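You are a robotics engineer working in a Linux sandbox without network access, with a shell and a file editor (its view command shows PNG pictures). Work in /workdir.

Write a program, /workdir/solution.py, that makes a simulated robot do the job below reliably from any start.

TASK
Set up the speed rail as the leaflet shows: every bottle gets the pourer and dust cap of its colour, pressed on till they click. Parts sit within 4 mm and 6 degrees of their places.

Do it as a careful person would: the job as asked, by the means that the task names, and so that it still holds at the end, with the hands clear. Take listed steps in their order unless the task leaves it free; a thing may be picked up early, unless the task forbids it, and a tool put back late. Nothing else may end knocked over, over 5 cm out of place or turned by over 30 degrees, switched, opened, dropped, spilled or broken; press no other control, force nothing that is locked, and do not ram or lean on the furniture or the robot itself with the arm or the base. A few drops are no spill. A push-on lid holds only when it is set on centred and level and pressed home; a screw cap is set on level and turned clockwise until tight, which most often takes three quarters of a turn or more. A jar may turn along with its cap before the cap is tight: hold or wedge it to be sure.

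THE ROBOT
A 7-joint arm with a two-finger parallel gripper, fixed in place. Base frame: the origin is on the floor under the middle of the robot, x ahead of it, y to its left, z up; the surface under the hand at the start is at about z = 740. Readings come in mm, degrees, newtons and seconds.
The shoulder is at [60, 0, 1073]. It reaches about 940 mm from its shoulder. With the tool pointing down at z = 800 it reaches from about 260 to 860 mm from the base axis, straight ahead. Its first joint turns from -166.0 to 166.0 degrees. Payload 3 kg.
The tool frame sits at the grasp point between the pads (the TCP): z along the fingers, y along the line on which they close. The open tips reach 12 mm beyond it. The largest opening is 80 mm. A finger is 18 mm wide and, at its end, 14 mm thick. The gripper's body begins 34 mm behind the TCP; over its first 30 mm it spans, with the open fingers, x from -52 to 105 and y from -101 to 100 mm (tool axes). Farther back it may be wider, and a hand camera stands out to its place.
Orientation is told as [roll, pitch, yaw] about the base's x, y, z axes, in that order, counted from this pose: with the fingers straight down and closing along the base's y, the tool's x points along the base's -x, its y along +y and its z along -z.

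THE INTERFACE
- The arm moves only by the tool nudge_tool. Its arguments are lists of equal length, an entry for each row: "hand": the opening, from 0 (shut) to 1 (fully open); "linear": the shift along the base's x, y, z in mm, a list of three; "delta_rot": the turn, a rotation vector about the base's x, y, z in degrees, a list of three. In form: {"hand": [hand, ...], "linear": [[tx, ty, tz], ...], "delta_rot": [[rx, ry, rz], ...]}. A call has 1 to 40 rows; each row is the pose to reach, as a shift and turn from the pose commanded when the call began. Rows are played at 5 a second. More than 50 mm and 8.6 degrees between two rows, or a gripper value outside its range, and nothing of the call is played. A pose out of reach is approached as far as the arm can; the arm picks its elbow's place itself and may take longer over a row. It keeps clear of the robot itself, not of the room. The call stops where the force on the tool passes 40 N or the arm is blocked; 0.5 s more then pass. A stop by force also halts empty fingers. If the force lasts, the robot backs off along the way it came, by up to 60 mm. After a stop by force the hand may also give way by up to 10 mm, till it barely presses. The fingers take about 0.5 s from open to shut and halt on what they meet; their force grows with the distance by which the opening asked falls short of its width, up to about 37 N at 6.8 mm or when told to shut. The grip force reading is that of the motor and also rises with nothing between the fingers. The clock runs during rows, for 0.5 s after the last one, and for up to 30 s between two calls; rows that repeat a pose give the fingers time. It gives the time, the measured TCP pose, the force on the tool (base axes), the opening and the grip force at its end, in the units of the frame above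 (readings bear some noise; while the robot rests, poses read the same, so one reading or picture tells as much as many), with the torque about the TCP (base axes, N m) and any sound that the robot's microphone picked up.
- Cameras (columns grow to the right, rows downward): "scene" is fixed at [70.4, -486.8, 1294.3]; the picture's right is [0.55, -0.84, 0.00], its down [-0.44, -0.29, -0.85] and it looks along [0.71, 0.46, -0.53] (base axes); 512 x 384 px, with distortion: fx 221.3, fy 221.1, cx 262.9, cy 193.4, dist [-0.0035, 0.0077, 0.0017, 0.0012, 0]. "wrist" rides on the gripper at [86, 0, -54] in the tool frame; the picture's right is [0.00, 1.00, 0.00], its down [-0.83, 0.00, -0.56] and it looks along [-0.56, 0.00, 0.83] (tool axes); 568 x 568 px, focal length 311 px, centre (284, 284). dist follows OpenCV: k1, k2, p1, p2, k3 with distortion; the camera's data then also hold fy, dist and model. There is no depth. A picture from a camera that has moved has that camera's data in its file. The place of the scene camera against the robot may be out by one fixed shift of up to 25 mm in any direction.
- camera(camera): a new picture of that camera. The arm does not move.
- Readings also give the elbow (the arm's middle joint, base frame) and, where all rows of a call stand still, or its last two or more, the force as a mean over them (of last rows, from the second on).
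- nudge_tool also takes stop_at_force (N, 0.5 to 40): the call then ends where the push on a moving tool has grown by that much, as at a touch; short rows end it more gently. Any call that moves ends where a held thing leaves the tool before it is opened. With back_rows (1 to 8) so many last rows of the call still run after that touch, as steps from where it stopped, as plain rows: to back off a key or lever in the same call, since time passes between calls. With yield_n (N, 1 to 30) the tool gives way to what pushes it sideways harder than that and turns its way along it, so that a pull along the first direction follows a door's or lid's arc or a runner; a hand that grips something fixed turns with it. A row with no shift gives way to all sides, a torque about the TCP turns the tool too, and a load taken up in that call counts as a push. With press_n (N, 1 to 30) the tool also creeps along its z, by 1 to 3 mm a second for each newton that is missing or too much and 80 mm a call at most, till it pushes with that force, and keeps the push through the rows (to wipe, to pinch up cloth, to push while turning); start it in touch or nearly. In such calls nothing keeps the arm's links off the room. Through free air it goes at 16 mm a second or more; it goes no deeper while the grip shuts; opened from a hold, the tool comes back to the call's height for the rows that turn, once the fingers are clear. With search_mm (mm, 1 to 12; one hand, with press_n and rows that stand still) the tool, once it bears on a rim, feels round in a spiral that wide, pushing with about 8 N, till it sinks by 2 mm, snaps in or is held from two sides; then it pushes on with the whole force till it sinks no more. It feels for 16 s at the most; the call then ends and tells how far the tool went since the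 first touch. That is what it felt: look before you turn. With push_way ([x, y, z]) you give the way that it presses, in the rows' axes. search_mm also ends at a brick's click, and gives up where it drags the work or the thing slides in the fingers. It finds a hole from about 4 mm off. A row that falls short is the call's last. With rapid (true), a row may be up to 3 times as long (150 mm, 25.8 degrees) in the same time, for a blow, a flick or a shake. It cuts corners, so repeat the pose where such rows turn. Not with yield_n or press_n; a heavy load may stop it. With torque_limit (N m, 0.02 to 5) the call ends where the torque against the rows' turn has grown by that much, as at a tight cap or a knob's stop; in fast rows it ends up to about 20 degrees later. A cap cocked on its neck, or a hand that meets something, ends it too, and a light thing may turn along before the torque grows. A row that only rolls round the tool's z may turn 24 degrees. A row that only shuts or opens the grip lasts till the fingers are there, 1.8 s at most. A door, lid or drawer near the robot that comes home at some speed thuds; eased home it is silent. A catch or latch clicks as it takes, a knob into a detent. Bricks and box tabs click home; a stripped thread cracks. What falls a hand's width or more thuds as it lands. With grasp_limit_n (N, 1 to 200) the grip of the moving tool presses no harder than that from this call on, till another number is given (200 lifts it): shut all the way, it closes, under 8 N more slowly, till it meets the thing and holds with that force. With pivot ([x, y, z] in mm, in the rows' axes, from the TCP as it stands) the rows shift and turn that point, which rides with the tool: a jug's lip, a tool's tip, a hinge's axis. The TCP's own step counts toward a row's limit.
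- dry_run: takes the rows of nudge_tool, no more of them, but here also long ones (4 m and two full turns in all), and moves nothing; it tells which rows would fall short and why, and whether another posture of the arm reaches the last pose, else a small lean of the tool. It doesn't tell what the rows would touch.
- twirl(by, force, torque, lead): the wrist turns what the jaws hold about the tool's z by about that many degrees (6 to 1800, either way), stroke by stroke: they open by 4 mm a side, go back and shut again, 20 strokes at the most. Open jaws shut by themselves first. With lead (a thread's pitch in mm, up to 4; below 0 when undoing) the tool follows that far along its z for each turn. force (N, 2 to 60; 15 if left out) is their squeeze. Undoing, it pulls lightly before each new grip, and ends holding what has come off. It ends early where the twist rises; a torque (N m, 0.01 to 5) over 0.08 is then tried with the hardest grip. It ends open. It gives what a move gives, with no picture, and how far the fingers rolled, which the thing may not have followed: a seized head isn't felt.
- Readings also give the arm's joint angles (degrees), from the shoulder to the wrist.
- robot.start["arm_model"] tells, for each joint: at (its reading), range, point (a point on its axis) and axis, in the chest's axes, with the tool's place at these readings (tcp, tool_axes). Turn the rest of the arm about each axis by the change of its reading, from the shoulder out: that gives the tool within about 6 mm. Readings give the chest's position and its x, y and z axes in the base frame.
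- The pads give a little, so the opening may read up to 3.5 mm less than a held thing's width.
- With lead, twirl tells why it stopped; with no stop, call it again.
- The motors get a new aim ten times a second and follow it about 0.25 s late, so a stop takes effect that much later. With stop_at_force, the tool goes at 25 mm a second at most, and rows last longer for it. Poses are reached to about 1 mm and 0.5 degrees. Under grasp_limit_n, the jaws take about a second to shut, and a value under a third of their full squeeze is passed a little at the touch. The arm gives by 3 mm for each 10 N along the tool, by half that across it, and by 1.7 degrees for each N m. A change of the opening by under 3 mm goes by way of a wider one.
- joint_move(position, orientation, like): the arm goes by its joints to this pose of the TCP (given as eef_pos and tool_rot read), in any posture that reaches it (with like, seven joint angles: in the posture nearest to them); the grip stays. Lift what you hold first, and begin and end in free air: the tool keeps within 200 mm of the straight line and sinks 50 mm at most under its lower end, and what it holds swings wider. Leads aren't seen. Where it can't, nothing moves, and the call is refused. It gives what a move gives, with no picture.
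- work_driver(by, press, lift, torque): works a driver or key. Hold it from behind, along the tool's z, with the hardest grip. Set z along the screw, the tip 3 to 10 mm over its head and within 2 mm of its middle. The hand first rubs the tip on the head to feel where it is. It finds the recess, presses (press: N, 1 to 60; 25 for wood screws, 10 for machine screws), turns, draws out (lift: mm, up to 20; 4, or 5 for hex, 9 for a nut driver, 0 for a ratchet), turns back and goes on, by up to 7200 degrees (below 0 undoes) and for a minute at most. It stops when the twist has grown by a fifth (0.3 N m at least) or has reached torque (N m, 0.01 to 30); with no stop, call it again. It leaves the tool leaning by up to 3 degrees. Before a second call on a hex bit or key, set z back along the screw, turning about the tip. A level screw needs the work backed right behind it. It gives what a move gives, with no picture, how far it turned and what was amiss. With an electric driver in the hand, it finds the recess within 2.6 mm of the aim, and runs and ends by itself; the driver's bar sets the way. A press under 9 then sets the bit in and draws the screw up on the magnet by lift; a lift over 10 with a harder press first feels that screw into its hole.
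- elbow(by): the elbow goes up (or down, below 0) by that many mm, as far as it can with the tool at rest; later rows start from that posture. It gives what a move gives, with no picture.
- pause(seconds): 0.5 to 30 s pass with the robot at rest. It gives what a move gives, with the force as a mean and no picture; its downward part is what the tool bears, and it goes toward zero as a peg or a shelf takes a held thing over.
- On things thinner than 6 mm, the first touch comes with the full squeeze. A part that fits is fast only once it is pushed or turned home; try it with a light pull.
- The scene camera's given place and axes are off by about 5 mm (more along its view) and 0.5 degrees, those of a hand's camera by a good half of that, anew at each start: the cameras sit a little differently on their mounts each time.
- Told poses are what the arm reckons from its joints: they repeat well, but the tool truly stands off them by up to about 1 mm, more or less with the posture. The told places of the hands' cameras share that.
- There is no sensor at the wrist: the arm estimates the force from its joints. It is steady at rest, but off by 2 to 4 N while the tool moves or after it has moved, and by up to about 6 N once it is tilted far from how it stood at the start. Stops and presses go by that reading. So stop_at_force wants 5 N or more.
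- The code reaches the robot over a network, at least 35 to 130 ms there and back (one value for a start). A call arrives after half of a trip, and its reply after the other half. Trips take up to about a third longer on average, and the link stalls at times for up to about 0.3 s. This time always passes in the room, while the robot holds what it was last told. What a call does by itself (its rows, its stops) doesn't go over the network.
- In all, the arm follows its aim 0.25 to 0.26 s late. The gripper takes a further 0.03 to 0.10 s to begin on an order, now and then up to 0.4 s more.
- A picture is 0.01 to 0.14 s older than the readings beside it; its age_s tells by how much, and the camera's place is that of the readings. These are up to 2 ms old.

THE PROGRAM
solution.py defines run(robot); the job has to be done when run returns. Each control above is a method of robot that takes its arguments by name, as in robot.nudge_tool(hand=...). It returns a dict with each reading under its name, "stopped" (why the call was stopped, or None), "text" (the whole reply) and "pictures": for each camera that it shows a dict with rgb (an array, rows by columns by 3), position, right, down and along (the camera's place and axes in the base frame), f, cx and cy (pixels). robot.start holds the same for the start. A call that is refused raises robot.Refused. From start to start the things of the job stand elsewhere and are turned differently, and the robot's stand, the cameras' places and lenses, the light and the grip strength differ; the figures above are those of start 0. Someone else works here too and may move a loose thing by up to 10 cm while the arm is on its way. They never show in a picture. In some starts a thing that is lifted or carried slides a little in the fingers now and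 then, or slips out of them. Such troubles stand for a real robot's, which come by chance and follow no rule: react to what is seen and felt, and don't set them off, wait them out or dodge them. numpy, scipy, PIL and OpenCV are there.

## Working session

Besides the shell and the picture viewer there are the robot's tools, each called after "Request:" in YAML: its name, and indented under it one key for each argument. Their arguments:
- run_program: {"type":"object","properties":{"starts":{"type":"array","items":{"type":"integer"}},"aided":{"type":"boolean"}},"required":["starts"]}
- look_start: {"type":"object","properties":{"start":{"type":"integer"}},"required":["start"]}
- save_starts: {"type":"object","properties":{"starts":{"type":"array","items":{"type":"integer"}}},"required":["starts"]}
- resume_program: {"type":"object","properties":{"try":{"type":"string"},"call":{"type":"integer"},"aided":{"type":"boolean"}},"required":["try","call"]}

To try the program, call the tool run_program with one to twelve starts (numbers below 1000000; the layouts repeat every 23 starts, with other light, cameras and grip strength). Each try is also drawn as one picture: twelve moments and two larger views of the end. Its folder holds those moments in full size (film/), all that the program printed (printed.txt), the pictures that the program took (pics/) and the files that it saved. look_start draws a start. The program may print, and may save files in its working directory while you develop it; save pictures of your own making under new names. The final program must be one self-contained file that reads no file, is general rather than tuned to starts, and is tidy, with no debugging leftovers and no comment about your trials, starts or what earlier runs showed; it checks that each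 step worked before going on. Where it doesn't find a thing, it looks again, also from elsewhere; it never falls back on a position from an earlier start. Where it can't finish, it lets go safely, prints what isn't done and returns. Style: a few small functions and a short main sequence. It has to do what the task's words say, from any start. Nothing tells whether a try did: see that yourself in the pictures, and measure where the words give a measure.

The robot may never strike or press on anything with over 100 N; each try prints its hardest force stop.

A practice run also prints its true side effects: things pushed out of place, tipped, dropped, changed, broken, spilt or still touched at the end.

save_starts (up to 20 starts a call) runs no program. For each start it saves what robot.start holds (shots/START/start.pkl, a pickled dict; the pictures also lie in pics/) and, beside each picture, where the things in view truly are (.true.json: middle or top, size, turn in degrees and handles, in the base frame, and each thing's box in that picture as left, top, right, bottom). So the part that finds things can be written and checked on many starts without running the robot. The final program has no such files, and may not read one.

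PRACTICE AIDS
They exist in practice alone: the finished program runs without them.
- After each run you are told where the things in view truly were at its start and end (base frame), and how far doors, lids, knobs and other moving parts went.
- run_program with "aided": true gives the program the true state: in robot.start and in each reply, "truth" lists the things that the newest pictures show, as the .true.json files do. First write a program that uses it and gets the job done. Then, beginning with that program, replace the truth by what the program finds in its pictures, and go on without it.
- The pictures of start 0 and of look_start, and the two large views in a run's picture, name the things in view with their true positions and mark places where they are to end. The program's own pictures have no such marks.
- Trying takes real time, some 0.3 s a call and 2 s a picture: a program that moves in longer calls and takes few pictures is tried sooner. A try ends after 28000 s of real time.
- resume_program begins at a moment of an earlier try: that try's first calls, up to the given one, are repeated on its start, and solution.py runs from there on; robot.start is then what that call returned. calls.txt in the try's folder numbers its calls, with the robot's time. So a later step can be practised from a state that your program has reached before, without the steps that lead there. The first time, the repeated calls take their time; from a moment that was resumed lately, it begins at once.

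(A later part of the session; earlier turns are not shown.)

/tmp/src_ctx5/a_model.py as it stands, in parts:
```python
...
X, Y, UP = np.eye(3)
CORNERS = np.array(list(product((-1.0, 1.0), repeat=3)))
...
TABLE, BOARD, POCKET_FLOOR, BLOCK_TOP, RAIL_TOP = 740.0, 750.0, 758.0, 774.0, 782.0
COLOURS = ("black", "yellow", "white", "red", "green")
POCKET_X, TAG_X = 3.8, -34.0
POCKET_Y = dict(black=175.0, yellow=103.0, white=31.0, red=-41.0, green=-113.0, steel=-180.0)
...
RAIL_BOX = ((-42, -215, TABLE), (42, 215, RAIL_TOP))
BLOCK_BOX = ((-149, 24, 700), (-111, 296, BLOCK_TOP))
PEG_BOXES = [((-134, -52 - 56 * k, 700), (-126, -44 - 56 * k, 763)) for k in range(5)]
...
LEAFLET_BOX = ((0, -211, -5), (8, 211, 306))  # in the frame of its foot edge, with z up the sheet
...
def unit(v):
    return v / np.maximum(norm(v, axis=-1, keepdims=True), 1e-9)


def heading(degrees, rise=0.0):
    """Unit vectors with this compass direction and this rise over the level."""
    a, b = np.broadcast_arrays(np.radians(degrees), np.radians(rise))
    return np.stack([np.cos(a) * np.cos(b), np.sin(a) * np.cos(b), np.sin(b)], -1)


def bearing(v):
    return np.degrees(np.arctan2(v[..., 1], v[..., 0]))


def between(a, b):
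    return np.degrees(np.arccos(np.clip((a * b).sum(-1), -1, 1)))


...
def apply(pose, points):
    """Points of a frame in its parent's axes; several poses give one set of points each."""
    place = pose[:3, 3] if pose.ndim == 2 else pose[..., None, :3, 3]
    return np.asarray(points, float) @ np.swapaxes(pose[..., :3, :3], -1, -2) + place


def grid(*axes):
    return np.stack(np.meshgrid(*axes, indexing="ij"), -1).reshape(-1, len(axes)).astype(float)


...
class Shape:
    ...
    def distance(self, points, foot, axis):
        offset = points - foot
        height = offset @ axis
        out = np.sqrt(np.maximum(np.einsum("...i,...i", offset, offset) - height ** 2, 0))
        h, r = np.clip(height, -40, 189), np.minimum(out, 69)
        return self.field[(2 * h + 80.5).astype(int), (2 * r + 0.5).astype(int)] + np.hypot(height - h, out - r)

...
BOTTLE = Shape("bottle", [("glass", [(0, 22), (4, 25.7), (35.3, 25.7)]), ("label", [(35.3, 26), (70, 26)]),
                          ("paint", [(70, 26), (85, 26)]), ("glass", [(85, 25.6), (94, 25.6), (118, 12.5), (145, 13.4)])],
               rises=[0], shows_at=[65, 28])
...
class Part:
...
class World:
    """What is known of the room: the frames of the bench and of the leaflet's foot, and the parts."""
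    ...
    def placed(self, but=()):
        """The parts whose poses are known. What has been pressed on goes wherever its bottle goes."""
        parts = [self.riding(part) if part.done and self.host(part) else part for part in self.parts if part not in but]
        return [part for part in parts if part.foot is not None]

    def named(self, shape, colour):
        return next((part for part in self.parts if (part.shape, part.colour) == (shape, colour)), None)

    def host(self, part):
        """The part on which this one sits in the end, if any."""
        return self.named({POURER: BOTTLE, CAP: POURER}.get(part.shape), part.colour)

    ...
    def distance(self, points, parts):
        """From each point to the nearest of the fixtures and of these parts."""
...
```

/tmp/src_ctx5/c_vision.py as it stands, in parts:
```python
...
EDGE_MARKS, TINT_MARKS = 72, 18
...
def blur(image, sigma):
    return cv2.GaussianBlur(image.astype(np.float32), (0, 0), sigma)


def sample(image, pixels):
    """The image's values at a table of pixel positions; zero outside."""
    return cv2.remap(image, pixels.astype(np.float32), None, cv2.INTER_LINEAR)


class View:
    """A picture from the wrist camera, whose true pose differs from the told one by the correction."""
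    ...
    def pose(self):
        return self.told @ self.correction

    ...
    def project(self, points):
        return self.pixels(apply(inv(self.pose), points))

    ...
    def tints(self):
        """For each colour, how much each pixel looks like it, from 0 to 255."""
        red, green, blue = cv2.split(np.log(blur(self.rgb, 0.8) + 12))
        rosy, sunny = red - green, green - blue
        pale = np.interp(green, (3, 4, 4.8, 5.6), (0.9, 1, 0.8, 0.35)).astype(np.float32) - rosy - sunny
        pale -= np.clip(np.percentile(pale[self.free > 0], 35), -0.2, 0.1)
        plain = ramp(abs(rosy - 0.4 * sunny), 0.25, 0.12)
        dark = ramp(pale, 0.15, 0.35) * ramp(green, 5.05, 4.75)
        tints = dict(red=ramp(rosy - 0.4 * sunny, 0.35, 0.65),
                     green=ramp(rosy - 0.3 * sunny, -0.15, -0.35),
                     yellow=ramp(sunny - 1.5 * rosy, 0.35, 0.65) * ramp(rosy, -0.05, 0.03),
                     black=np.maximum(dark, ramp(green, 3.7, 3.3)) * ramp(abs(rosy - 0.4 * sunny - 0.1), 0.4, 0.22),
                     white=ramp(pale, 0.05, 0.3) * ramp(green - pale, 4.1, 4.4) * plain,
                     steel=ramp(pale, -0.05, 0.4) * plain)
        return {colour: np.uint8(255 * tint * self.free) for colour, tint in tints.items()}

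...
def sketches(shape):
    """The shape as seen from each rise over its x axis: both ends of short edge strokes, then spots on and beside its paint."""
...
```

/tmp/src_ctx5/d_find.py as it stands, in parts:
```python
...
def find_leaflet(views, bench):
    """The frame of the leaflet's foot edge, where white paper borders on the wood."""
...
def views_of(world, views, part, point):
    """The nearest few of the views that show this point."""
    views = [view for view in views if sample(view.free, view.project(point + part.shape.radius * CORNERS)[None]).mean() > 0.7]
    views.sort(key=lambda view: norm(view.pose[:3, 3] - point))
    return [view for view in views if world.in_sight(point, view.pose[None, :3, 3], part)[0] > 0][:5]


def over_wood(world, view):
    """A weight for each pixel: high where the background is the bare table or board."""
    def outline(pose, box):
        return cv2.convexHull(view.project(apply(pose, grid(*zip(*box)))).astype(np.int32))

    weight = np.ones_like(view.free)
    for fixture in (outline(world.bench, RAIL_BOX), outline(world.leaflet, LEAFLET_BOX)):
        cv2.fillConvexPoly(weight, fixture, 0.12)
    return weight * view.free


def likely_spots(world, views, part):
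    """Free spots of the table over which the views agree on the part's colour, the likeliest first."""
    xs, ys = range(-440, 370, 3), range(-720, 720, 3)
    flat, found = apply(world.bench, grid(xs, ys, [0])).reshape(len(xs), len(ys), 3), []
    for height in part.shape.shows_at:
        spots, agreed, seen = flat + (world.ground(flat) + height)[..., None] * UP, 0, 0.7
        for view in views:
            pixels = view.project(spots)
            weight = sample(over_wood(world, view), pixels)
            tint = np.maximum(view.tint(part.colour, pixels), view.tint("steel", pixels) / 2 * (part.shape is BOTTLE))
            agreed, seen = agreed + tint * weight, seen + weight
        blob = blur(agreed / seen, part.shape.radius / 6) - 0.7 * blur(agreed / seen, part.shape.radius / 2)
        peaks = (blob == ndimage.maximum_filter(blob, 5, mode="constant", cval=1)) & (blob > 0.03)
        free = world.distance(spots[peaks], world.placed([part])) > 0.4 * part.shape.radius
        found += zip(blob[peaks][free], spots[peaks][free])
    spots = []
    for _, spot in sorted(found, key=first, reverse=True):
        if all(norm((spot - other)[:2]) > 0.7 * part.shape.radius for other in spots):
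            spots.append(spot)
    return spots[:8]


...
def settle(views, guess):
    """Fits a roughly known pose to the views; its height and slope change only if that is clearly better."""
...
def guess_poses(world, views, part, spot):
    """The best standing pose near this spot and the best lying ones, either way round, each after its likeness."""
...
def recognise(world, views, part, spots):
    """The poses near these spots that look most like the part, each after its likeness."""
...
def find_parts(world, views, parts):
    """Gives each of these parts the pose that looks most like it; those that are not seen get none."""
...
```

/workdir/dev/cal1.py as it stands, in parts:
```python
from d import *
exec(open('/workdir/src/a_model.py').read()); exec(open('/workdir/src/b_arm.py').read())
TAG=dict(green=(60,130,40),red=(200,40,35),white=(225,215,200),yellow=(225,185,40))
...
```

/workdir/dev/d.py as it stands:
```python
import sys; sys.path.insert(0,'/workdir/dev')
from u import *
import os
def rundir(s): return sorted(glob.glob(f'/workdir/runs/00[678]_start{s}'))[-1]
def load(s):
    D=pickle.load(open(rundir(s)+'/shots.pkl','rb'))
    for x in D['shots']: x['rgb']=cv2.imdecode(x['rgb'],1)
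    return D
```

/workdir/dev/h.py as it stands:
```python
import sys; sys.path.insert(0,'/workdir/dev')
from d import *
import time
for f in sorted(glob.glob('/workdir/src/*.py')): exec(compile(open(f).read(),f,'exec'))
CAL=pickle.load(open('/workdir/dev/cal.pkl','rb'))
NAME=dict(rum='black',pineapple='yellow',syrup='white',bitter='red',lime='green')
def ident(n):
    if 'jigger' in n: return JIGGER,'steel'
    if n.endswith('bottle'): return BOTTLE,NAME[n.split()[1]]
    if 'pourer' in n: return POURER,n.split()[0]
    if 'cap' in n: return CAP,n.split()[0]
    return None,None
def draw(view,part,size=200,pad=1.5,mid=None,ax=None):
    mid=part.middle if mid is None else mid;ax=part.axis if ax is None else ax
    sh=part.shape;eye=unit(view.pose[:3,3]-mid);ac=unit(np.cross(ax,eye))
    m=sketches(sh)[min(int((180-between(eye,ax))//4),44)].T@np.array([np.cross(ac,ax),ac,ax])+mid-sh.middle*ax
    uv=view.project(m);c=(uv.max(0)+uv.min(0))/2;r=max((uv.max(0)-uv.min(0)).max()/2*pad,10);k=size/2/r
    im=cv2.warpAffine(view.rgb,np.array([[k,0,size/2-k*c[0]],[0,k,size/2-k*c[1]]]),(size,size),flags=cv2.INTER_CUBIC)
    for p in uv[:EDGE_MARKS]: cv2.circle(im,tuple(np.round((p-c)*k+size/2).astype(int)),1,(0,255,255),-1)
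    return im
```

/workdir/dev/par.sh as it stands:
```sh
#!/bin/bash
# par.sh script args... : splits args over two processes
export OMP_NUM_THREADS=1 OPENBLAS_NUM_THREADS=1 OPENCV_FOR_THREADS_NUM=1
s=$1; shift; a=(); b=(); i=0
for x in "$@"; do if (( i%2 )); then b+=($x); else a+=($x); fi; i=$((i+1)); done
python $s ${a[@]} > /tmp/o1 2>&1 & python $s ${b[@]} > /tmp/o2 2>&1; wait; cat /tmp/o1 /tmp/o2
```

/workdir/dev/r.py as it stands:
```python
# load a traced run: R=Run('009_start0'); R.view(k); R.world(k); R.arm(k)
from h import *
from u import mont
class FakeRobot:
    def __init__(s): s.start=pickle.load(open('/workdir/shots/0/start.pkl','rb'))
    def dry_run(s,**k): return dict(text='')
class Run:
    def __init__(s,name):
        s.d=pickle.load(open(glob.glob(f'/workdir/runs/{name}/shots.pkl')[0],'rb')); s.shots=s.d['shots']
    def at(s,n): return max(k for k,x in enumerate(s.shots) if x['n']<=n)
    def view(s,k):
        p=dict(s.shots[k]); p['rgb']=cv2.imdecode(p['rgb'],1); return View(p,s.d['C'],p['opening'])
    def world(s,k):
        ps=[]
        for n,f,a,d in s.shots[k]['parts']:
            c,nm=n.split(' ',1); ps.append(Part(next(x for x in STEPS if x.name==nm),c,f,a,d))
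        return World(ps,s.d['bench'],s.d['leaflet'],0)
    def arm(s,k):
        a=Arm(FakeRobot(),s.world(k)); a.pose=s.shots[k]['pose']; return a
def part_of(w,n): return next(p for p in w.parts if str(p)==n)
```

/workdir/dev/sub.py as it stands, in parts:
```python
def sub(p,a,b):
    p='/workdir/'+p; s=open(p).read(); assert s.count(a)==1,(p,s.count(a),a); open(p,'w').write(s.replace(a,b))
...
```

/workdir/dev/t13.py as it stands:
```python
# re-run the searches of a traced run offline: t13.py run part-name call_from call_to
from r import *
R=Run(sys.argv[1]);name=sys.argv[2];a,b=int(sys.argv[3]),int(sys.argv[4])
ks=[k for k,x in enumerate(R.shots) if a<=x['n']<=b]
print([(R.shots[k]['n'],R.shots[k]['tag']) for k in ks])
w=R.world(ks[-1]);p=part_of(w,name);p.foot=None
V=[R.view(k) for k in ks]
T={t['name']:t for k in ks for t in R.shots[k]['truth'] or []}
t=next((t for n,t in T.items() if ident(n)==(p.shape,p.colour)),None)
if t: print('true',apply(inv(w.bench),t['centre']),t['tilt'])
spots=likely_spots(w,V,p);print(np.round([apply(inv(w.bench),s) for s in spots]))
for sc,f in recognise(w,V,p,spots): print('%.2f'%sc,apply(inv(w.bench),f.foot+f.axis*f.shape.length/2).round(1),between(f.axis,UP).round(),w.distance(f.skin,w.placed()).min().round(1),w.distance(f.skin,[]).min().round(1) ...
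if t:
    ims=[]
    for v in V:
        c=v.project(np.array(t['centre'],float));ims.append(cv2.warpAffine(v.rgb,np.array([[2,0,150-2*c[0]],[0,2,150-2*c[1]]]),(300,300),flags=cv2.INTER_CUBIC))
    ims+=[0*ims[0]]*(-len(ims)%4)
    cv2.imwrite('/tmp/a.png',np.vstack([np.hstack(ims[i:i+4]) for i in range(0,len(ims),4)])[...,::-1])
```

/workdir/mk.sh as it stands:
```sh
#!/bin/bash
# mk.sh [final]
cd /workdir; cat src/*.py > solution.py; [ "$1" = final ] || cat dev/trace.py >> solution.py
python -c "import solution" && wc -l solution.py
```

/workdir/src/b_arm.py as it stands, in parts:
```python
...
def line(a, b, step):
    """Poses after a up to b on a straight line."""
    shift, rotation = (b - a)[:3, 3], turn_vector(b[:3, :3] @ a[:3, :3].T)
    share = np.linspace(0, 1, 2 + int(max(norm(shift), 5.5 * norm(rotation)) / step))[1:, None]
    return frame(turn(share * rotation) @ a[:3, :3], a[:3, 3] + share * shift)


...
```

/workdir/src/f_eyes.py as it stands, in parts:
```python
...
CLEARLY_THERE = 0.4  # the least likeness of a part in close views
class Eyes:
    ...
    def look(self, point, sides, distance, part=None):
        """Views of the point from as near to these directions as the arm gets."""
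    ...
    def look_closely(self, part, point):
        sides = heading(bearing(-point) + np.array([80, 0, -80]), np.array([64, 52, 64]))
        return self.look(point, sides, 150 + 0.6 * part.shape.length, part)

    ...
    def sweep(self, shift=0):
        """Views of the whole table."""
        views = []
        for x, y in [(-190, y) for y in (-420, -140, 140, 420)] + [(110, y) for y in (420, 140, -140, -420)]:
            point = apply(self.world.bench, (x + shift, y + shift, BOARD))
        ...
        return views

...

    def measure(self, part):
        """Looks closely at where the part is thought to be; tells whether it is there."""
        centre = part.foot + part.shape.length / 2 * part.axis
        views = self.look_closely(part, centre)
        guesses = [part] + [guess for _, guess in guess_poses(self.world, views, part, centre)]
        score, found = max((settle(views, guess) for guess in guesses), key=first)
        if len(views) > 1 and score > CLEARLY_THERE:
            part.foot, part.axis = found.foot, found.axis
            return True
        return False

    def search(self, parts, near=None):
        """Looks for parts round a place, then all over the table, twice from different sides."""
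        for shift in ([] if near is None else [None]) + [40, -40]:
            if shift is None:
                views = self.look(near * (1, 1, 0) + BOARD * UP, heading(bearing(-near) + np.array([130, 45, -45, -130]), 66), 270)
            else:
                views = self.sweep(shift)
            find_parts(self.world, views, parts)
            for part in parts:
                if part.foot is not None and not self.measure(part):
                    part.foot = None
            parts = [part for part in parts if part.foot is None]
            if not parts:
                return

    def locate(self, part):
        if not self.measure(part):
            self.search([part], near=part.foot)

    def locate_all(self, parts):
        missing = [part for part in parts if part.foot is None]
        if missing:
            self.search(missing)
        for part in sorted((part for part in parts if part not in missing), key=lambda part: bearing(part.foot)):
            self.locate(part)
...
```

View /tmp/a.png

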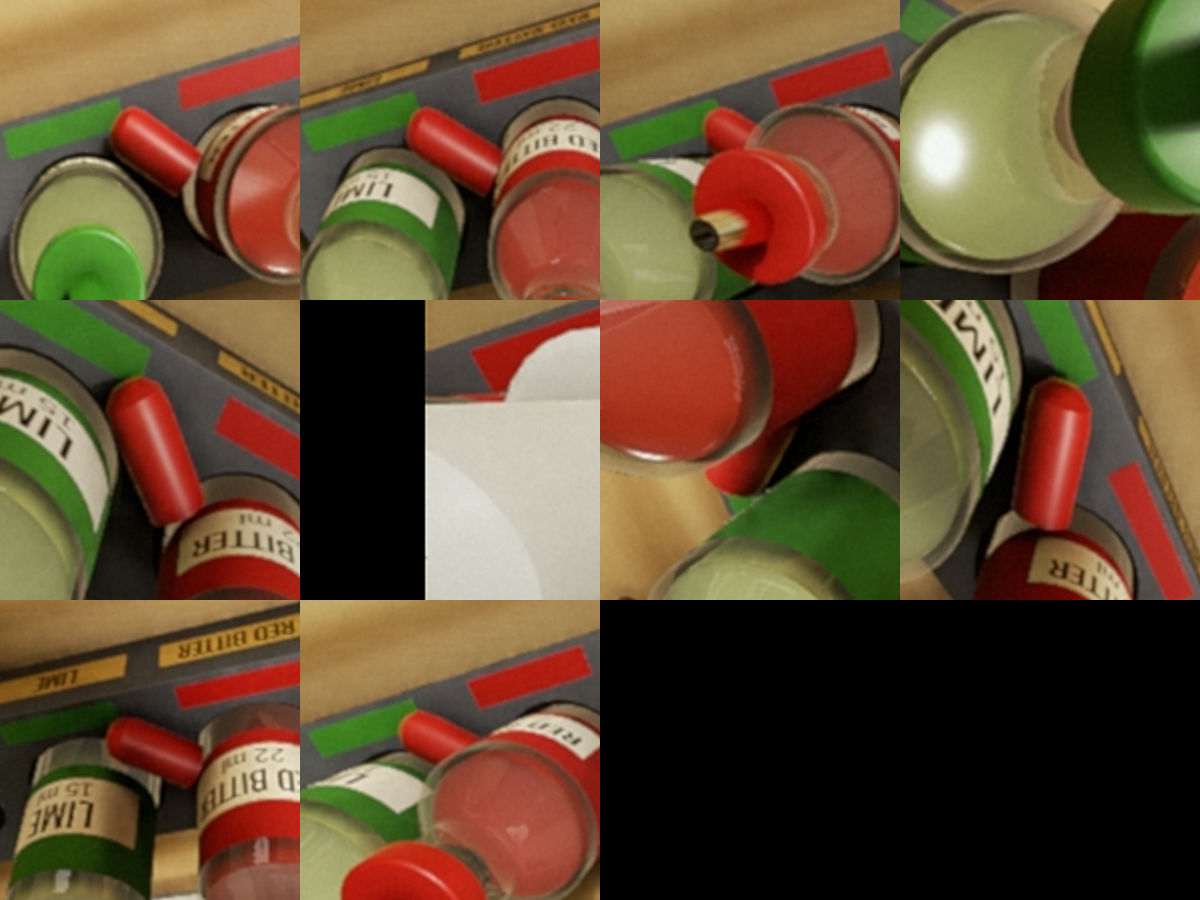

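```bash
cd /workdir/dev && python t13.py 018_start20 "red dust cap" 883 894
```

```text
[(885, 'search '), (888, 'search '), (891, 'search '), (894, 'search ')]
true [-18.82 -80.61 790.  ] 90
[[-29. -69. 806.]
 [ 34.  -9. 806.]
 [-29. -48. 806.]
 [-74. -72. 774.]
 [-86. -75. 761.]
 [-35. -51. 793.]
 [-71. -81. 761.]
 [-29. -24. 806.]]
0.30 [-34.3 -57.2 799.5] 0.0 0.0 0.0
0.30 [-34.3 -57.2 799.5] 0.0 0.0 0.0
0.38 [-38.5 -48.2 797.6] 67.0 0.7 0.7
0.34 [-36.7 -50.8 793.4] 74.0 -1.9 -1.9
0.34 [-36.7 -50.8 793.4] 74.0 -1.9 -1.9
0.38 [-38.5 -48.2 797.6] 67.0 0.7 0.7
```

```bash
cd /workdir && cat > /tmp/ed3.py <<'EOF'
import sys; sys.path.insert(0,'/workdir/dev')
from sub import *
between('src/d_find.py','def over_wood(','def likely_spots','''def over_wood(world, view):
    """A weight for each pixel: high where nothing is known to be but the bare table or board."""
    def corners(pose, box):
        return apply(pose, grid(*zip(*box)))

    fixtures = [(corners(world.bench, RAIL_BOX), 0.12), (corners(world.leaflet, LEAFLET_BOX), 0.12)]
    tags = [(corners(world.bench, np.add(TAG_BOX, POCKET_Y[colour] * Y)), 0.02) for colour in COLOURS]
    weight = np.ones_like(view.free)
    for points, share in fixtures + tags + [(part.skin, 0.02) for part in world.placed()]:
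        if apply(inv(view.pose), points)[:, 2].min() > 10 or share > 0.1:
            cv2.fillConvexPoly(weight, cv2.convexHull(view.project(points).astype(np.int32)), share)
    return weight * view.free


''')
sub('src/a_model.py','''BLOCK_BOX = ((''','''TAG_BOX = ((TAG_X - 6, -25, RAIL_TOP), (TAG_X + 6, 25, RAIL_TOP))  # as if in front of a pocket at y = 0
BLOCK_BOX = ((''')
between('src/f_eyes.py','    def measure(','    def locate(self','''    def measure(self, part):
        """Looks closely at where the part is thought to be; tells whether it is there."""
        centre = part.foot + part.shape.length / 2 * part.axis
        views = self.look_closely(part, centre)
        finds = [settle(views, guess) for _, guess in [(1, part), *guess_poses(self.world, views, part, centre)]]
        if self.world.host(part):  # unlike what goes in a pocket, it cannot be inside the rail's outline
            finds = [find for find in finds if self.world.distance(find[1].skin, []).min() > -7]
        score, found = max(finds, key=first, default=(0, None))
        if len(views) > 1 and score > CLEARLY_THERE:
            part.foot, part.axis = found.foot, found.axis
            return True
        return False

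    def tours(self, near):
        """Sets of views for a search: round a place, along the rail, then twice all over the table."""
        if near is not None:
            sides = heading(bearing(-near) + np.array([130, 60, 0, -60, -130]), np.array([66, 66, 48, 66, 66]))
            yield self.look(near * (1, 1, 0) + BOARD * UP, sides, 270)
        yield self.sweep(40)
        sides = heading(bearing(-self.world.bench[:3, 0]), np.array([40, 70, 100]))
        yield [view for point in apply(self.world.bench, grid([0], range(-149, 212, 72), [RAIL_TOP])) for view in self.look(point, sides, 230)]
        yield self.sweep(-40)

    def search(self, parts, near=None):
        """Looks for the parts until they are all found or there is nowhere left to look."""
        for views in self.tours(near):
            find_parts(self.world, views, parts)
            for part in parts:
                if part.foot is not None and not self.measure(part):
                    part.foot = None
            parts = [part for part in parts if part.foot is None]
            if not parts:
                return

''')
sub('src/f_eyes.py','round a place, along the rail, then twice all over the table.','round a place, all over the table, along the rail and over the table again.')
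EOF
python /tmp/ed3.py; cd dev; python t13.py 018_start20 "red dust cap" 883 894;  python t13.py 018_start20 "red dust cap" 879 894; grep -h "measure = .*pourer True" ../runs/01[678]*/log.txt | grep "tilt 0" | grep "\[-1[23]" | head -5
```

```text
[(885, 'search '), (888, 'search '), (891, 'search '), (894, 'search ')]
true [-18.82 -80.61 790.  ] 90
[[ -17.  -81.  793.]
 [ 196. -165.  764.]
 [ 262.   84.  751.]
 [-125.   45.  785.]
 [ 277.  -15.  751.]
 [ 316.   54.  751.]
 [ 217. -135.  751.]
 [ 250.   72.  764.]]
0.45 [-26.4 -84.8 798.6] 14.0 -2.6 -2.6
0.51 [-16.3 -77.9 789.1] 87.0 -2.3 -2.3
0.55 [-18.6 -80.1 789.8] 88.0 -1.3 -1.3
[(879, 'measure red dust cap'), (882, 'measure red dust cap'), (885, 'search '), (888, 'search '), (891, 'search '), (894, 'search ')]
true [-18.82 -80.61 790.  ] 90
[[ -26.  -84.  793.]
 [ -23.  -78.  806.]
 [ 196. -165.  764.]
 [-125.   45.  785.]
 [ -35.  -48.  793.]
 [ 262.   84.  751.]
 [ 277.  -15.  751.]
 [ 316.   54.  751.]]
0.31 [-37.8 -48.3 799.2] 56.0 0.1 0.1
0.43 [-32.4 -48.1 778.7] 72.0 -15.8 -15.8
0.50 [-19.4 -77.6 796.6] 54.0 -2.9 -2.9
0.51 [-19.  -80.  789.7] 89.0 -1.3 -1.3
0.55 [-19.5 -79.6 791.2] 72.0 -4.7 -4.7
0.57 [-19.1 -77.6 795.7] 52.0 -4.1 -4.1
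 149   335   66  measure = yellow pourer True 0.83 [-131.   -23.3  750. ] tilt 0.0 ERR [-0.1  0.8  0. ] truetilt 0 yaw 110.0
```

```bash
cd /workdir && ./mk.sh && grep -n "def tours\|def lift_elbow\|def view_from\|def turn_bottle\|TAG_BOX" solution.py; grep -h "measure = .*\(pourer\|cap\) True" runs/01[3678]*/log.txt | grep -o "\(pourer\|cap\) True.*\] tilt [0-9.]* ERR" | awk '{gsub(/[][]/," "); printf "%s z%d t%d\n", $1, $6/4*4, $8/15}' | sort | uniq -c | sort -k2,2 -k3,3 | awk '{printf "%s:%s,%s,%s  ", $1,$2,$3,$4}'
```

```text
1609 solution.py
30:TAG_BOX = ((TAG_X - 6, -25, RAIL_TOP), (TAG_X + 6, 25, RAIL_TOP))  # as if in front of a pocket at y = 0
472:    def lift_elbow(self):
758:    tags = [(corners(world.bench, np.add(TAG_BOX, POCKET_Y[colour] * Y)), 0.02) for colour in COLOURS]
1138:    def view_from(self, pose):
1221:    def tours(self, near):
1385:def turn_bottle(arm, bottle, by):
1:cap,z738,t0  8:cap,z739,t0  62:cap,z740,t0  1:cap,z741,t1  14:cap,z747,t5  1:cap,z748,t3  2:cap,z748,t5  2:cap,z748,t6  2:cap,z749,t3  8:cap,z749,t0  82:cap,z750,t0  2:cap,z751,t0  6:cap,z757,t5  2:cap,z758,t5  2:cap,z759,t5  2:cap,z771,t5  1:cap,z774,t5  6:pourer,z739,t0  75:pourer,z740,t0  2:pourer,z744,t2  3:pourer,z745,t4  8:pourer,z746,t4  3:pourer,z749,t0  55:pourer,z750,t0  1:pourer,z755,t4  3:pourer,z756,t4  2:pourer,z759,t6  1:pourer,z764,t5  
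```

```bash
cd /workdir/dev && cat > t5b.py <<'EOF'
from h import *
for s in map(int,sys.argv[1:]):
    D=load(s);t0=time.time()
    XS=[x for x in D['shots'] if x['tag'] in('over','cal','survey')]
    C,B=CAL[s];V=[View(x,C,80) for x in XS]
    w=World([Part(*ident(n)) for n in D['truth']],B,None,0)
    w.leaflet=find_leaflet(V,B)
    find_parts(w,V,w.parts)
    TT={t['name']:t for x in XS for t in x['truth']};out=[]
    for n,p in zip(D['truth'],w.parts):
        t=TT.get(n,D['truth'][n]);cen=np.array(t['centre'])
        e=norm(p.foot+p.axis*p.shape.length/2-cen) if p.foot is not None else 999
        dt=between(p.axis,UP)-t['tilt'] if p.foot is not None else 0
        if e>5 or abs(dt)>10: out.append('%s tilt %d err %.1f %.0f'%(n,t['tilt'],e,dt))
    print(s,'%.0fs'%(time.time()-t0),out,flush=True)
EOF
./par.sh t5b.py $(seq 0 22)
```

```text
0 30s []
2 31s []
4 30s []
6 36s []
8 31s ['small pineapple bottle tilt 90 err 5.7 0']
10 30s []
12 29s []
14 29s []
16 27s []
18 27s []
20 27s []
22 25s []
1 31s []
3 32s ['short jigger tilt 88 err 664.1 24']
5 33s []
7 35s []
9 33s ['green dust cap tilt 0 err 197.5 0']
11 29s []
13 30s []
15 27s []
17 28s ['small bitter bottle tilt 90 err 7.7 0']
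19 28s []
21 27s []
```

```bash
cd /workdir/dev && sed 's#^from h import \*#from h import *\nexec(open("/tmp/src_ctx5/d_find.py").read())#' t5b.py > t5c.py && ./par.sh t5c.py 3 9; rm t5c.py; cat > t5d.py <<'EOF'
from h import *
for s,name in ((3,'short jigger'),(9,'green dust cap')):
    if str(s) not in sys.argv[1:]: continue
    D=load(s)
    XS=[x for x in D['shots'] if x['tag'] in('over','cal','survey')]
    C,B=CAL[s];V=[View(x,C,80) for x in XS]
    w=World([Part(*ident(n)) for n in D['truth']],B,None,0)
    w.leaflet=find_leaflet(V,B)
    find_parts(w,V,[p for p in w.parts if p.shape is BOTTLE])
    p=w.named(*ident(name))
    print(s,[apply(inv(B),t['centre']).round().tolist() for x in XS for t in x['truth'] if t['name']==name][::3])
    spots=likely_spots(w,V,p);print(np.round([apply(inv(w.bench),s) for s in spots]).tolist())
    for sc,f in recognise(w,V,p,spots): print('%.2f'%sc,apply(inv(w.bench),f.foot+f.axis*f.shape.length/2).round(1),between(f.axis,UP).round(),w.distance(f.skin,w.placed()).min().round(1))
EOF
./par.sh t5d.py 3 9
```

```text
3 30s ['short jigger tilt 88 err 664.1 24']
9 32s ['green dust cap tilt 0 err 197.5 0']
3 [[-58.0, -423.0, 760.0], [-58.0, -423.0, 760.0], [-58.0, -423.0, 760.0], [-58.0, -423.0, 760.0], [-58.0, -423.0, 760.0], [-58.0, -423.0, 760.0], [-58.0, -423.0, 760.0], [-58.0, -423.0, 760.0], [-58.0, -423.0, 760.0]]
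[[-194.0, -108.0, 766.0], [-95.0, 114.0, 776.0], [-59.0, -453.0, 766.0], [103.0, -174.0, 776.0], [241.0, 198.0, 766.0], [196.0, 201.0, 766.0], [289.0, 207.0, 766.0], [-341.0, -675.0, 766.0]]
0.32 [226.7 198.1 745.3] 87.0 -15.3
0.16 [  85.9 -170.7  759.6] 89.0 -9.9
0.51 [232.  175.  769.5] 112.0 -5.1
0.24 [-77.7 104.6 757. ] 75.0 -22.1
0.48 [ -56.6 -423.1  760.4] 94.0 -3.0
0.41 [-180.6 -136.8  739.5] 76.0 -28.6
9 [[72.0, -182.0, 768.0], [72.0, -182.0, 768.0], [72.0, -182.0, 768.0], [72.0, -182.0, 768.0], [72.0, -182.0, 768.0], [72.0, -182.0, 768.0], [72.0, -182.0, 768.0], [72.0, -182.0, 768.0], [72.0, -182.0, 768.0]]
[[73.0, -183.0, 774.0], [-203.0, 234.0, 751.0], [-107.0, -267.0, 761.0], [-14.0, 408.0, 764.0], [28.0, -168.0, 806.0], [37.0, -171.0, 793.0], [-8.0, 411.0, 751.0], [25.0, -144.0, 806.0]]
0.43 [-100.8 -277.2  754.6] 101.0 -6.1
0.42 [-205.4  234.4  761.5] 55.0 4.3
0.72 [  72.4 -182.3  768. ] 1.0 0.3
0.47 [  76.9 -186.6  755.3] 76.0 -7.7
0.72 [  72.6 -182.6  767.5] 0.0 0.0
0.75 [-105.1 -269.6  767.5] 0.0 0.0
```

```bash
cd /workdir/dev && cat > t5e.py <<'EOF'
from h import *
rows=[]
for s,name,pt in ((3,'short jigger',(232,175,769)),(9,'green dust cap',(-105,-269.6,767))):
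    D=load(s)
    XS=[x for x in D['shots'] if x['tag'] in('over','cal','survey')]
    C,B=CAL[s];V=[View(x,C,80) for x in XS]
    w=World([Part(*ident(n)) for n in D['truth']],B,None,0);w.leaflet=find_leaflet(V,B);print((inv(B)@w.leaflet)[:3,3])
    print([(n,apply(inv(B),t['centre']).round().tolist()) for n,t in D['truth'].items() if norm(apply(inv(B),t['centre'])-pt)<60])
    print([(k,apply(inv(B),t['centre']).round().tolist()) for k,x in enumerate(XS) for t in x['truth'] if t['name']==name][:2])
    P=apply(B,pt);ims=[]
    for v in views_of(w,V,w.named(*ident(name)),P):
        c=v.project(P);ims.append(cv2.warpAffine(v.rgb,np.array([[2,0,120-2*c[0]],[0,2,120-2*c[1]]]),(240,240),flags=cv2.INTER_CUBIC))
    rows.append(np.hstack(ims+[0*ims[0]]*(5-len(ims))))
cv2.imwrite('/tmp/a.png',np.vstack(rows)[...,::-1])
EOF
python t5e.py
```

```text
[150.01  -5.86 740.  ]
[]
[(0, [-58.0, -423.0, 760.0]), (1, [-58.0, -423.0, 760.0])]
[147.21   3.02 740.  ]
[('yellow dust cap', [-106.0, -269.0, 768.0])]
[(0, [72.0, -182.0, 768.0]), (1, [72.0, -182.0, 768.0])]
```

View /tmp/a.png

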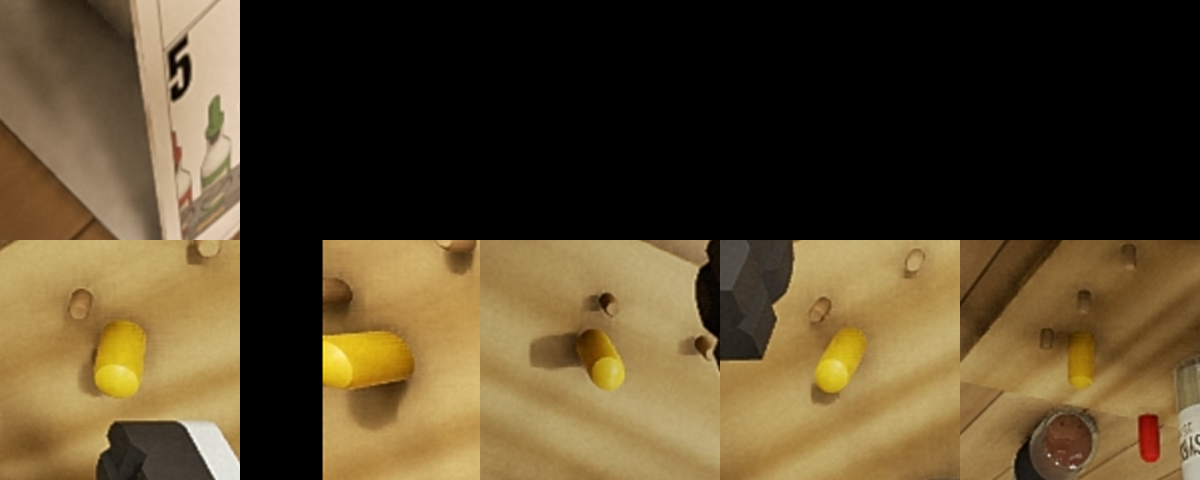

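```bash
cd /workdir/dev && cat > t_col.py <<'EOF'
# colour confusion: for each true part, mean 'inside' tint of every colour, in close views and in survey views
from h import *
FIT=pickle.load(open('fit.pkl','rb'))
def on_marks(view,p):
    sh=p.shape;eye=unit(view.pose[:3,3]-p.middle);ac=unit(np.cross(p.axis,eye))
    m=sketches(sh)[min(int((180-between(eye,p.axis))//4),44)].T@np.array([np.cross(ac,p.axis),ac,p.axis])+p.foot
    return view.project(m[2*EDGE_MARKS:2*EDGE_MARKS+TINT_MARKS])[None]
if __name__=='__main__':
  for s in map(int,sys.argv[1:]):
    D=load(s);C,B=CAL[s];rec=[]
    SV=[View(x,C,80) for x in D['shots'] if x['tag'] in('over','cal','survey')]
    w=World([],B,None,0);w.leaflet=find_leaflet(SV,B)
    for n in D['truth']:
        XS=[x for x in D['shots'] if x['tag']==n];V=[View(x,C,80) for x in XS]
        T=[t for x in XS for t in x['truth'] if t['name']==n]
        if not T or len(V)<2: continue
        t=T[-1];p=Part(*ident(n));cen=np.array(t['centre'],float)
        if norm(cen-D['truth'][n]['centre'])>3: continue
        sc,f=max((settle(V,g) for _,g in guess_poses(w,V,p,cen)),key=first)
        for kind,VV in (('close',V),('far',views_of(w,SV,f,cen))):
            for v in VV:
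                px=on_marks(v,f)
                if sample(v.free,px).min()<.9: continue
                L=np.log(blur(v.rgb,.8)+12);red,green,blue=cv2.split(L)
                pale=np.interp(green,(3,4,4.8,5.6),(0.9,1,0.8,0.35))-red+blue
                rec.append(dict(s=s,shape=f.shape.name,colour=f.colour,kind=kind,L=sample(L,px)[0],off=np.percentile(pale[v.free>0],35),med=np.median(L[v.free>0],0),score=sc))
    pickle.dump(rec,open(f'/tmp/col{s}.pkl','wb'))
EOF
./par.sh t_col.py $(seq 0 22); cat > t_col2.py <<'EOF'
import pickle,numpy as np,collections
R=[r for s in range(23) for r in pickle.load(open(f'/tmp/col{s}.pkl','rb'))]
def ramp(v,a,b): return np.clip((v-a)/(b-a),0,1)
src=open('/workdir/src/c_vision.py').read();body=src[src.index('        rosy, sunny ='):src.index('        return {colour: np.uint8')]
import textwrap,re
body=re.sub(r'np.percentile\(pale\[self.free > 0\], 35\)','off',textwrap.dedent(body))
G=collections.defaultdict(list)
for r in R:
    d=dict(np=np,ramp=ramp,off=r['off']);d['red'],d['green'],d['blue']=r['L'].T;exec(body,d)
    G[r['s'],r['shape'],r['colour'],r['kind']].append([d['tints'][c].mean() for c in ('black','yellow','white','red','green','steel')])
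print('rows: true; cols black yellow white red green steel; own colour: min/5%, others: 95%/max')
for sh in ('bottle','pourer','dust cap','jigger'):
  for i,c in enumerate(('black','yellow','white','red','green','steel')):
    K=[k for k in G if k[1:3]==(sh,c)]
    if not K: continue
    A=np.array([np.mean(G[k],0) for k in K])
    print('%-9s %-7s'%(sh,c),'  '.join(('[%.2f %.2f]'%(A[:,j].min(),np.percentile(A[:,j],5))) if j==i else ' %.2f %.2f '%(np.percentile(A[:,j],95),A[:,j].max()) for j in range(6)))
EOF
python t_col2.py
```

```text
rows: true; cols black yellow white red green steel; own colour: min/5%, others: 95%/max
bottle    black   [0.81 0.88]   0.00 0.00    0.20 0.32    0.00 0.00    0.00 0.00    1.00 1.00 
bottle    yellow   0.02 0.05   [0.40 0.49]   0.09 0.11    0.00 0.00    0.41 0.49    0.11 0.13 
bottle    white    0.55 0.77    0.00 0.00   [0.57 0.63]   0.00 0.00    0.00 0.00    0.93 0.95 
bottle    red      0.13 0.22    0.00 0.15    0.07 0.08   [0.60 0.66]   0.00 0.02    0.09 0.12 
bottle    green    0.33 0.51    0.04 0.07    0.29 0.31    0.00 0.06   [0.37 0.59]   0.32 0.52 
pourer    black   [0.63 0.79]   0.00 0.04    0.06 0.11    0.00 0.00    0.00 0.00    0.94 0.96 
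pourer    yellow   0.00 0.00   [0.57 0.83]   0.00 0.01    0.02 0.36    0.41 0.54    0.01 0.01 
pourer    white    0.27 0.36    0.00 0.00   [0.73 0.75]   0.00 0.16    0.00 0.00    0.92 0.98 
pourer    red      0.00 0.00    0.00 0.17    0.01 0.01   [0.78 0.91]   0.00 0.01    0.01 0.01 
pourer    green    0.00 0.01    0.00 0.03    0.02 0.08    0.00 0.00   [0.80 0.95]   0.02 0.07 
dust cap  black   [0.70 0.81]   0.00 0.00    0.00 0.02    0.00 0.00    0.00 0.00    0.83 0.98 
dust cap  yellow   0.00 0.05   [0.83 0.90]   0.00 0.00    0.00 0.00    0.51 0.54    0.00 0.00 
dust cap  white    0.44 0.60    0.00 0.00   [0.56 0.61]   0.00 0.00    0.00 0.00    0.90 0.92 
dust cap  red      0.05 0.29    0.00 0.00    0.00 0.29   [0.60 0.64]   0.00 0.00    0.19 0.28 
dust cap  green    0.04 0.11    0.02 0.03    0.01 0.15    0.00 0.00   [0.80 0.91]   0.06 0.18 
jigger    steel    0.71 0.84    0.00 0.01    0.61 0.71    0.00 0.00    0.00 0.00   [0.48 0.54]
```

```bash
cd /workdir/dev && cat > t_col3.py <<'EOF'
import pickle,numpy as np,collections,cv2
R=[r for s in range(23) for r in pickle.load(open(f'/tmp/col{s}.pkl','rb'))]
COL=dict(black=(0,0,0),yellow=(0,190,230),white=(255,120,0),red=(0,0,255),green=(0,160,0),steel=(200,0,200))
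im=np.full((900,1350,3),255,np.uint8)
def panel(i,j,xs,ys,cs,xr,yr,name,r=1):
    for t in np.arange(-3,7,.5):
        x=int(450*j+(t-xr[0])/(xr[1]-xr[0])*450);y=int(450*i+450-(t-yr[0])/(yr[1]-yr[0])*450)
        if xr[0]<t<xr[1]: cv2.line(im,(x,450*i),(x,450*i+449),(225,225,225));cv2.putText(im,str(t),(x,450*i+445),0,.35,(0,0,0))
        if yr[0]<t<yr[1]: cv2.line(im,(450*j,y),(450*j+449,y),(225,225,225));cv2.putText(im,str(t),(450*j,y),0,.35,(0,0,0))
    for x,y,c in zip(xs,ys,cs): cv2.circle(im,(int(450*j+np.clip((x-xr[0])/(xr[1]-xr[0]),0,1)*449),int(450*i+449-np.clip((y-yr[0])/(yr[1]-yr[0]),0,1)*449)),r,COL[c],-1)
    cv2.putText(im,name,(450*j+30,450*i+15),0,.5,(0,0,0));cv2.rectangle(im,(450*j,450*i),(450*j+449,450*i+449),(0,0,0))
P=[(*l,r['colour']) for r in R if r['shape'] in('pourer','dust cap') for l in r['L'][::5]]
np.random.default_rng(0).shuffle(P);L=np.array([p[:3] for p in P],float);cs=[p[3] for p in P]
panel(0,0,L[:,1]-L[:,2],L[:,0]-L[:,1],cs,(-.5,3),(-1.5,2.5),'pixels: sunny, rosy',0)
G=collections.defaultdict(list)
for r in R:
    if r['shape']!='jigger': G[r['s'],r['shape'],r['colour'],r['kind']].append(r)
K=list(G);cs=[k[2] for k in K]
def feat(rs,f): return np.median(np.concatenate([f(r) for r in rs]))
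su=[feat(G[k],lambda r:r['L'][:,1]-r['L'][:,2]) for k in K];ro=[feat(G[k],lambda r:r['L'][:,0]-r['L'][:,1]) for k in K]
gr=[feat(G[k],lambda r:r['L'][:,1]) for k in K];rel=[feat(G[k],lambda r:r['L'][:,1]-r['med'][1]) for k in K];bl=[feat(G[k],lambda r:r['L'][:,2]) for k in K]
panel(0,1,su,ro,cs,(-.5,3),(-1.5,2.5),'part medians: sunny, rosy',2)
panel(0,2,su,gr,cs,(-.5,3),(2.4,5.7),'sunny, green',2)
panel(1,0,su,rel,cs,(-.5,3),(-2.2,1.2),'sunny, green - median',2)
panel(1,1,ro,gr,cs,(-1.5,2.5),(2.4,5.7),'rosy, green',2)
panel(1,2,ro,bl,cs,(-1.5,2.5),(2.4,5.7),'rosy, blue',2)
cv2.imwrite('/tmp/a.png',im)
EOF
python t_col3.py
```

```text
(no output)
```

View /tmp/a.png

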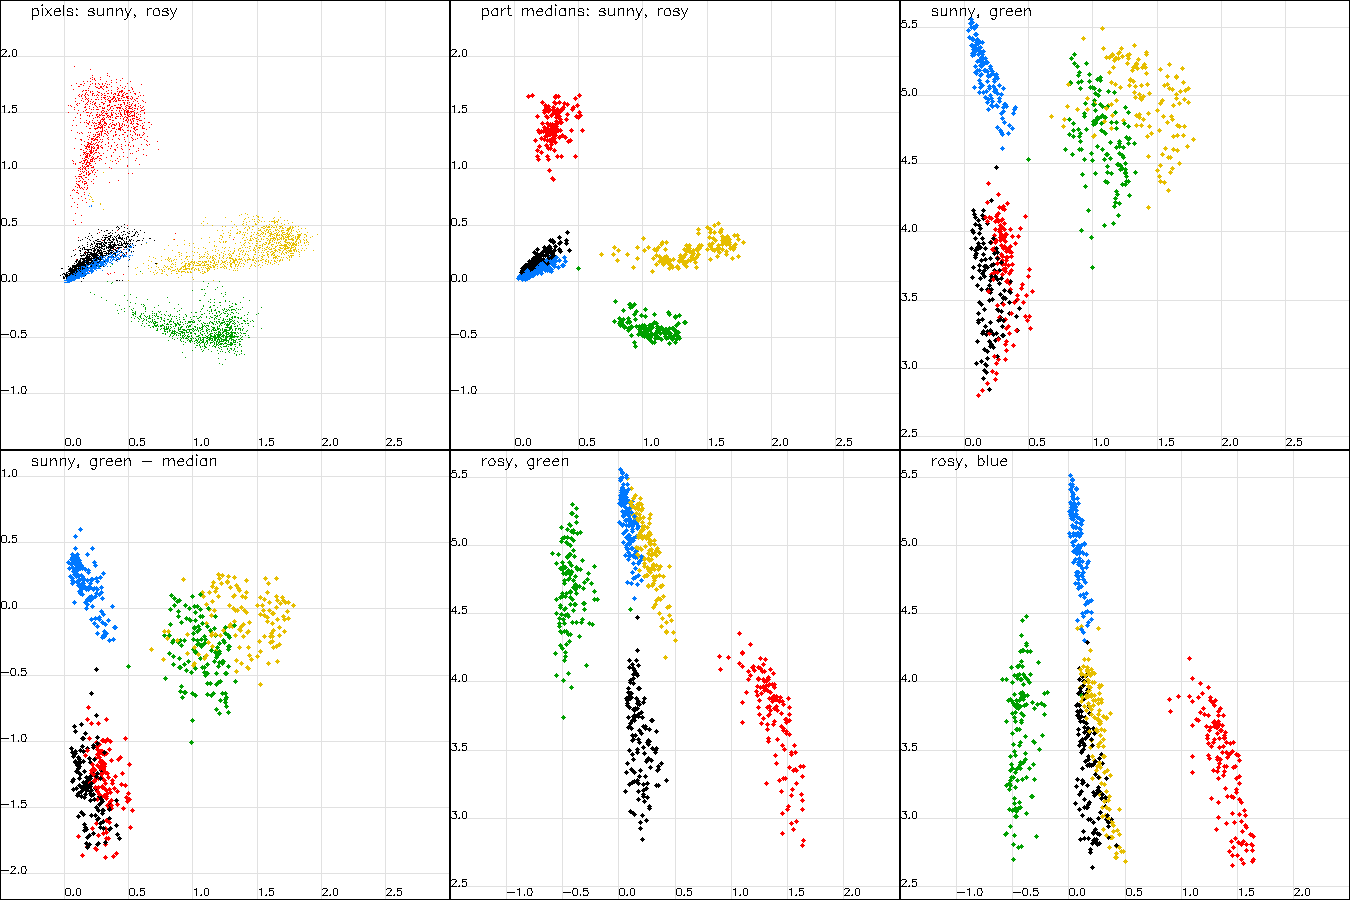

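```bash
cd /workdir/dev && cat > /tmp/x.py <<'EOF'
from h import *
ims=[]
for s in (3,14):
    D=load(s);C,B=CAL[s]
    V=[View(x,C,80) for x in D['shots']]
    for sg in (1,-1):
        P=apply(B,(260,sg*211,800))
        ok=[v for v in V if sample(v.free,v.project(P+40*CORNERS)[None]).mean()>.8]
        if ok: ims.append(cv2.resize(max(ok,key=lambda v:sg*apply(inv(B),v.pose[:3,3])[1]).rgb,(400,400)))
cv2.imwrite('/tmp/a.png',np.hstack(ims)[...,::-1])
EOF
PYTHONPATH=. python /tmp/x.py
```

```text
Traceback (most recent call last):
  File "/tmp/x.py", line 1, in <module>
    from h import *
  File "/workdir/dev/h.py", line 2, in <module>
    from d import *
  File "/workdir/dev/d.py", line 2, in <module>
    from u import *
  File "/workdir/dev/u.py", line 1, in <module>
    import pickle,json,glob,numpy as np,cv2,sys
ModuleNotFoundError: No module named 'cv2'
```

View /tmp/a.png

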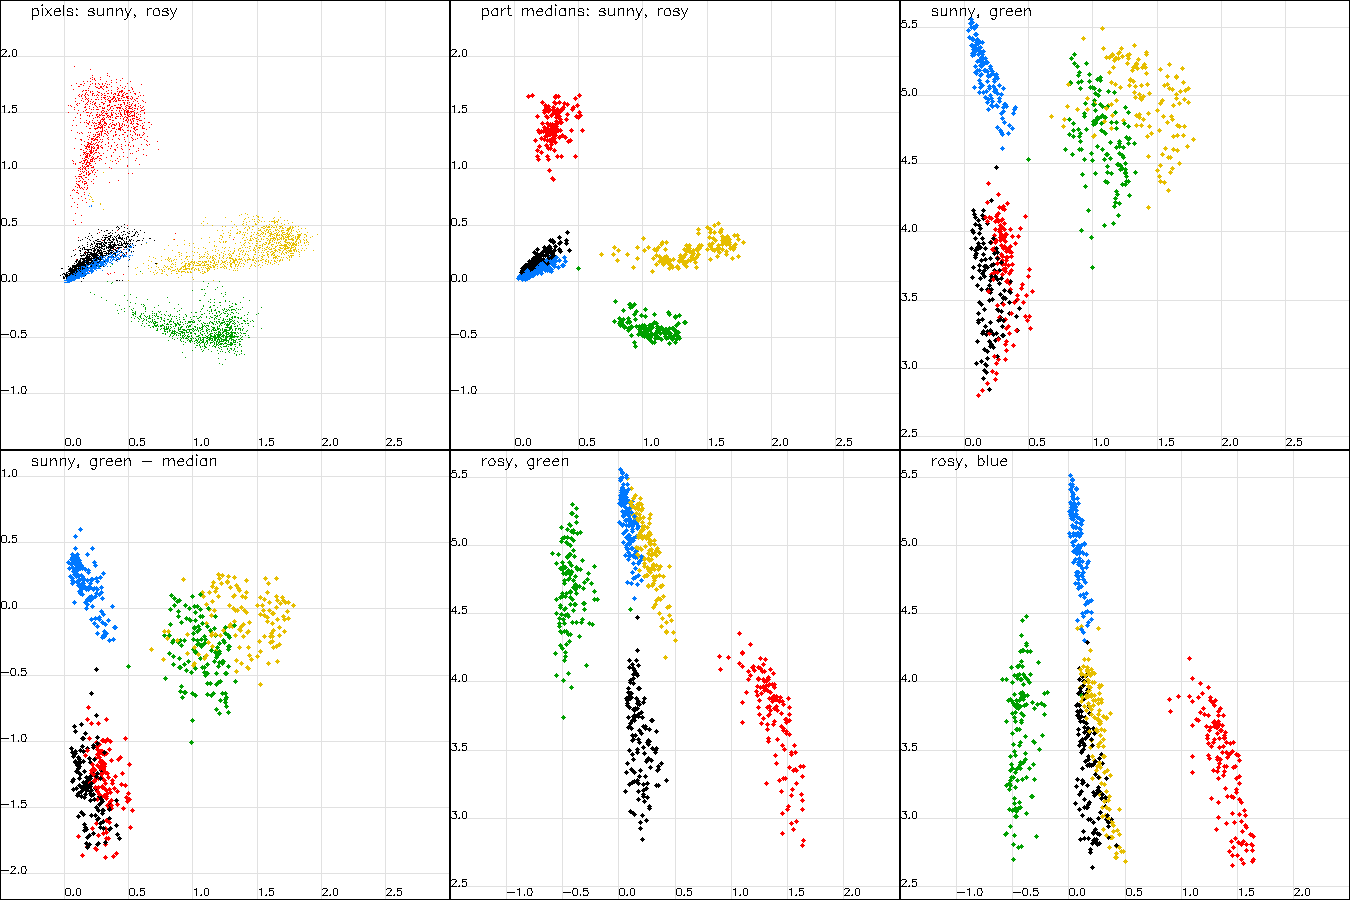

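```bash
cd /workdir/dev && cp /tmp/x.py x.py && python x.py
```

```text
(no output)
```

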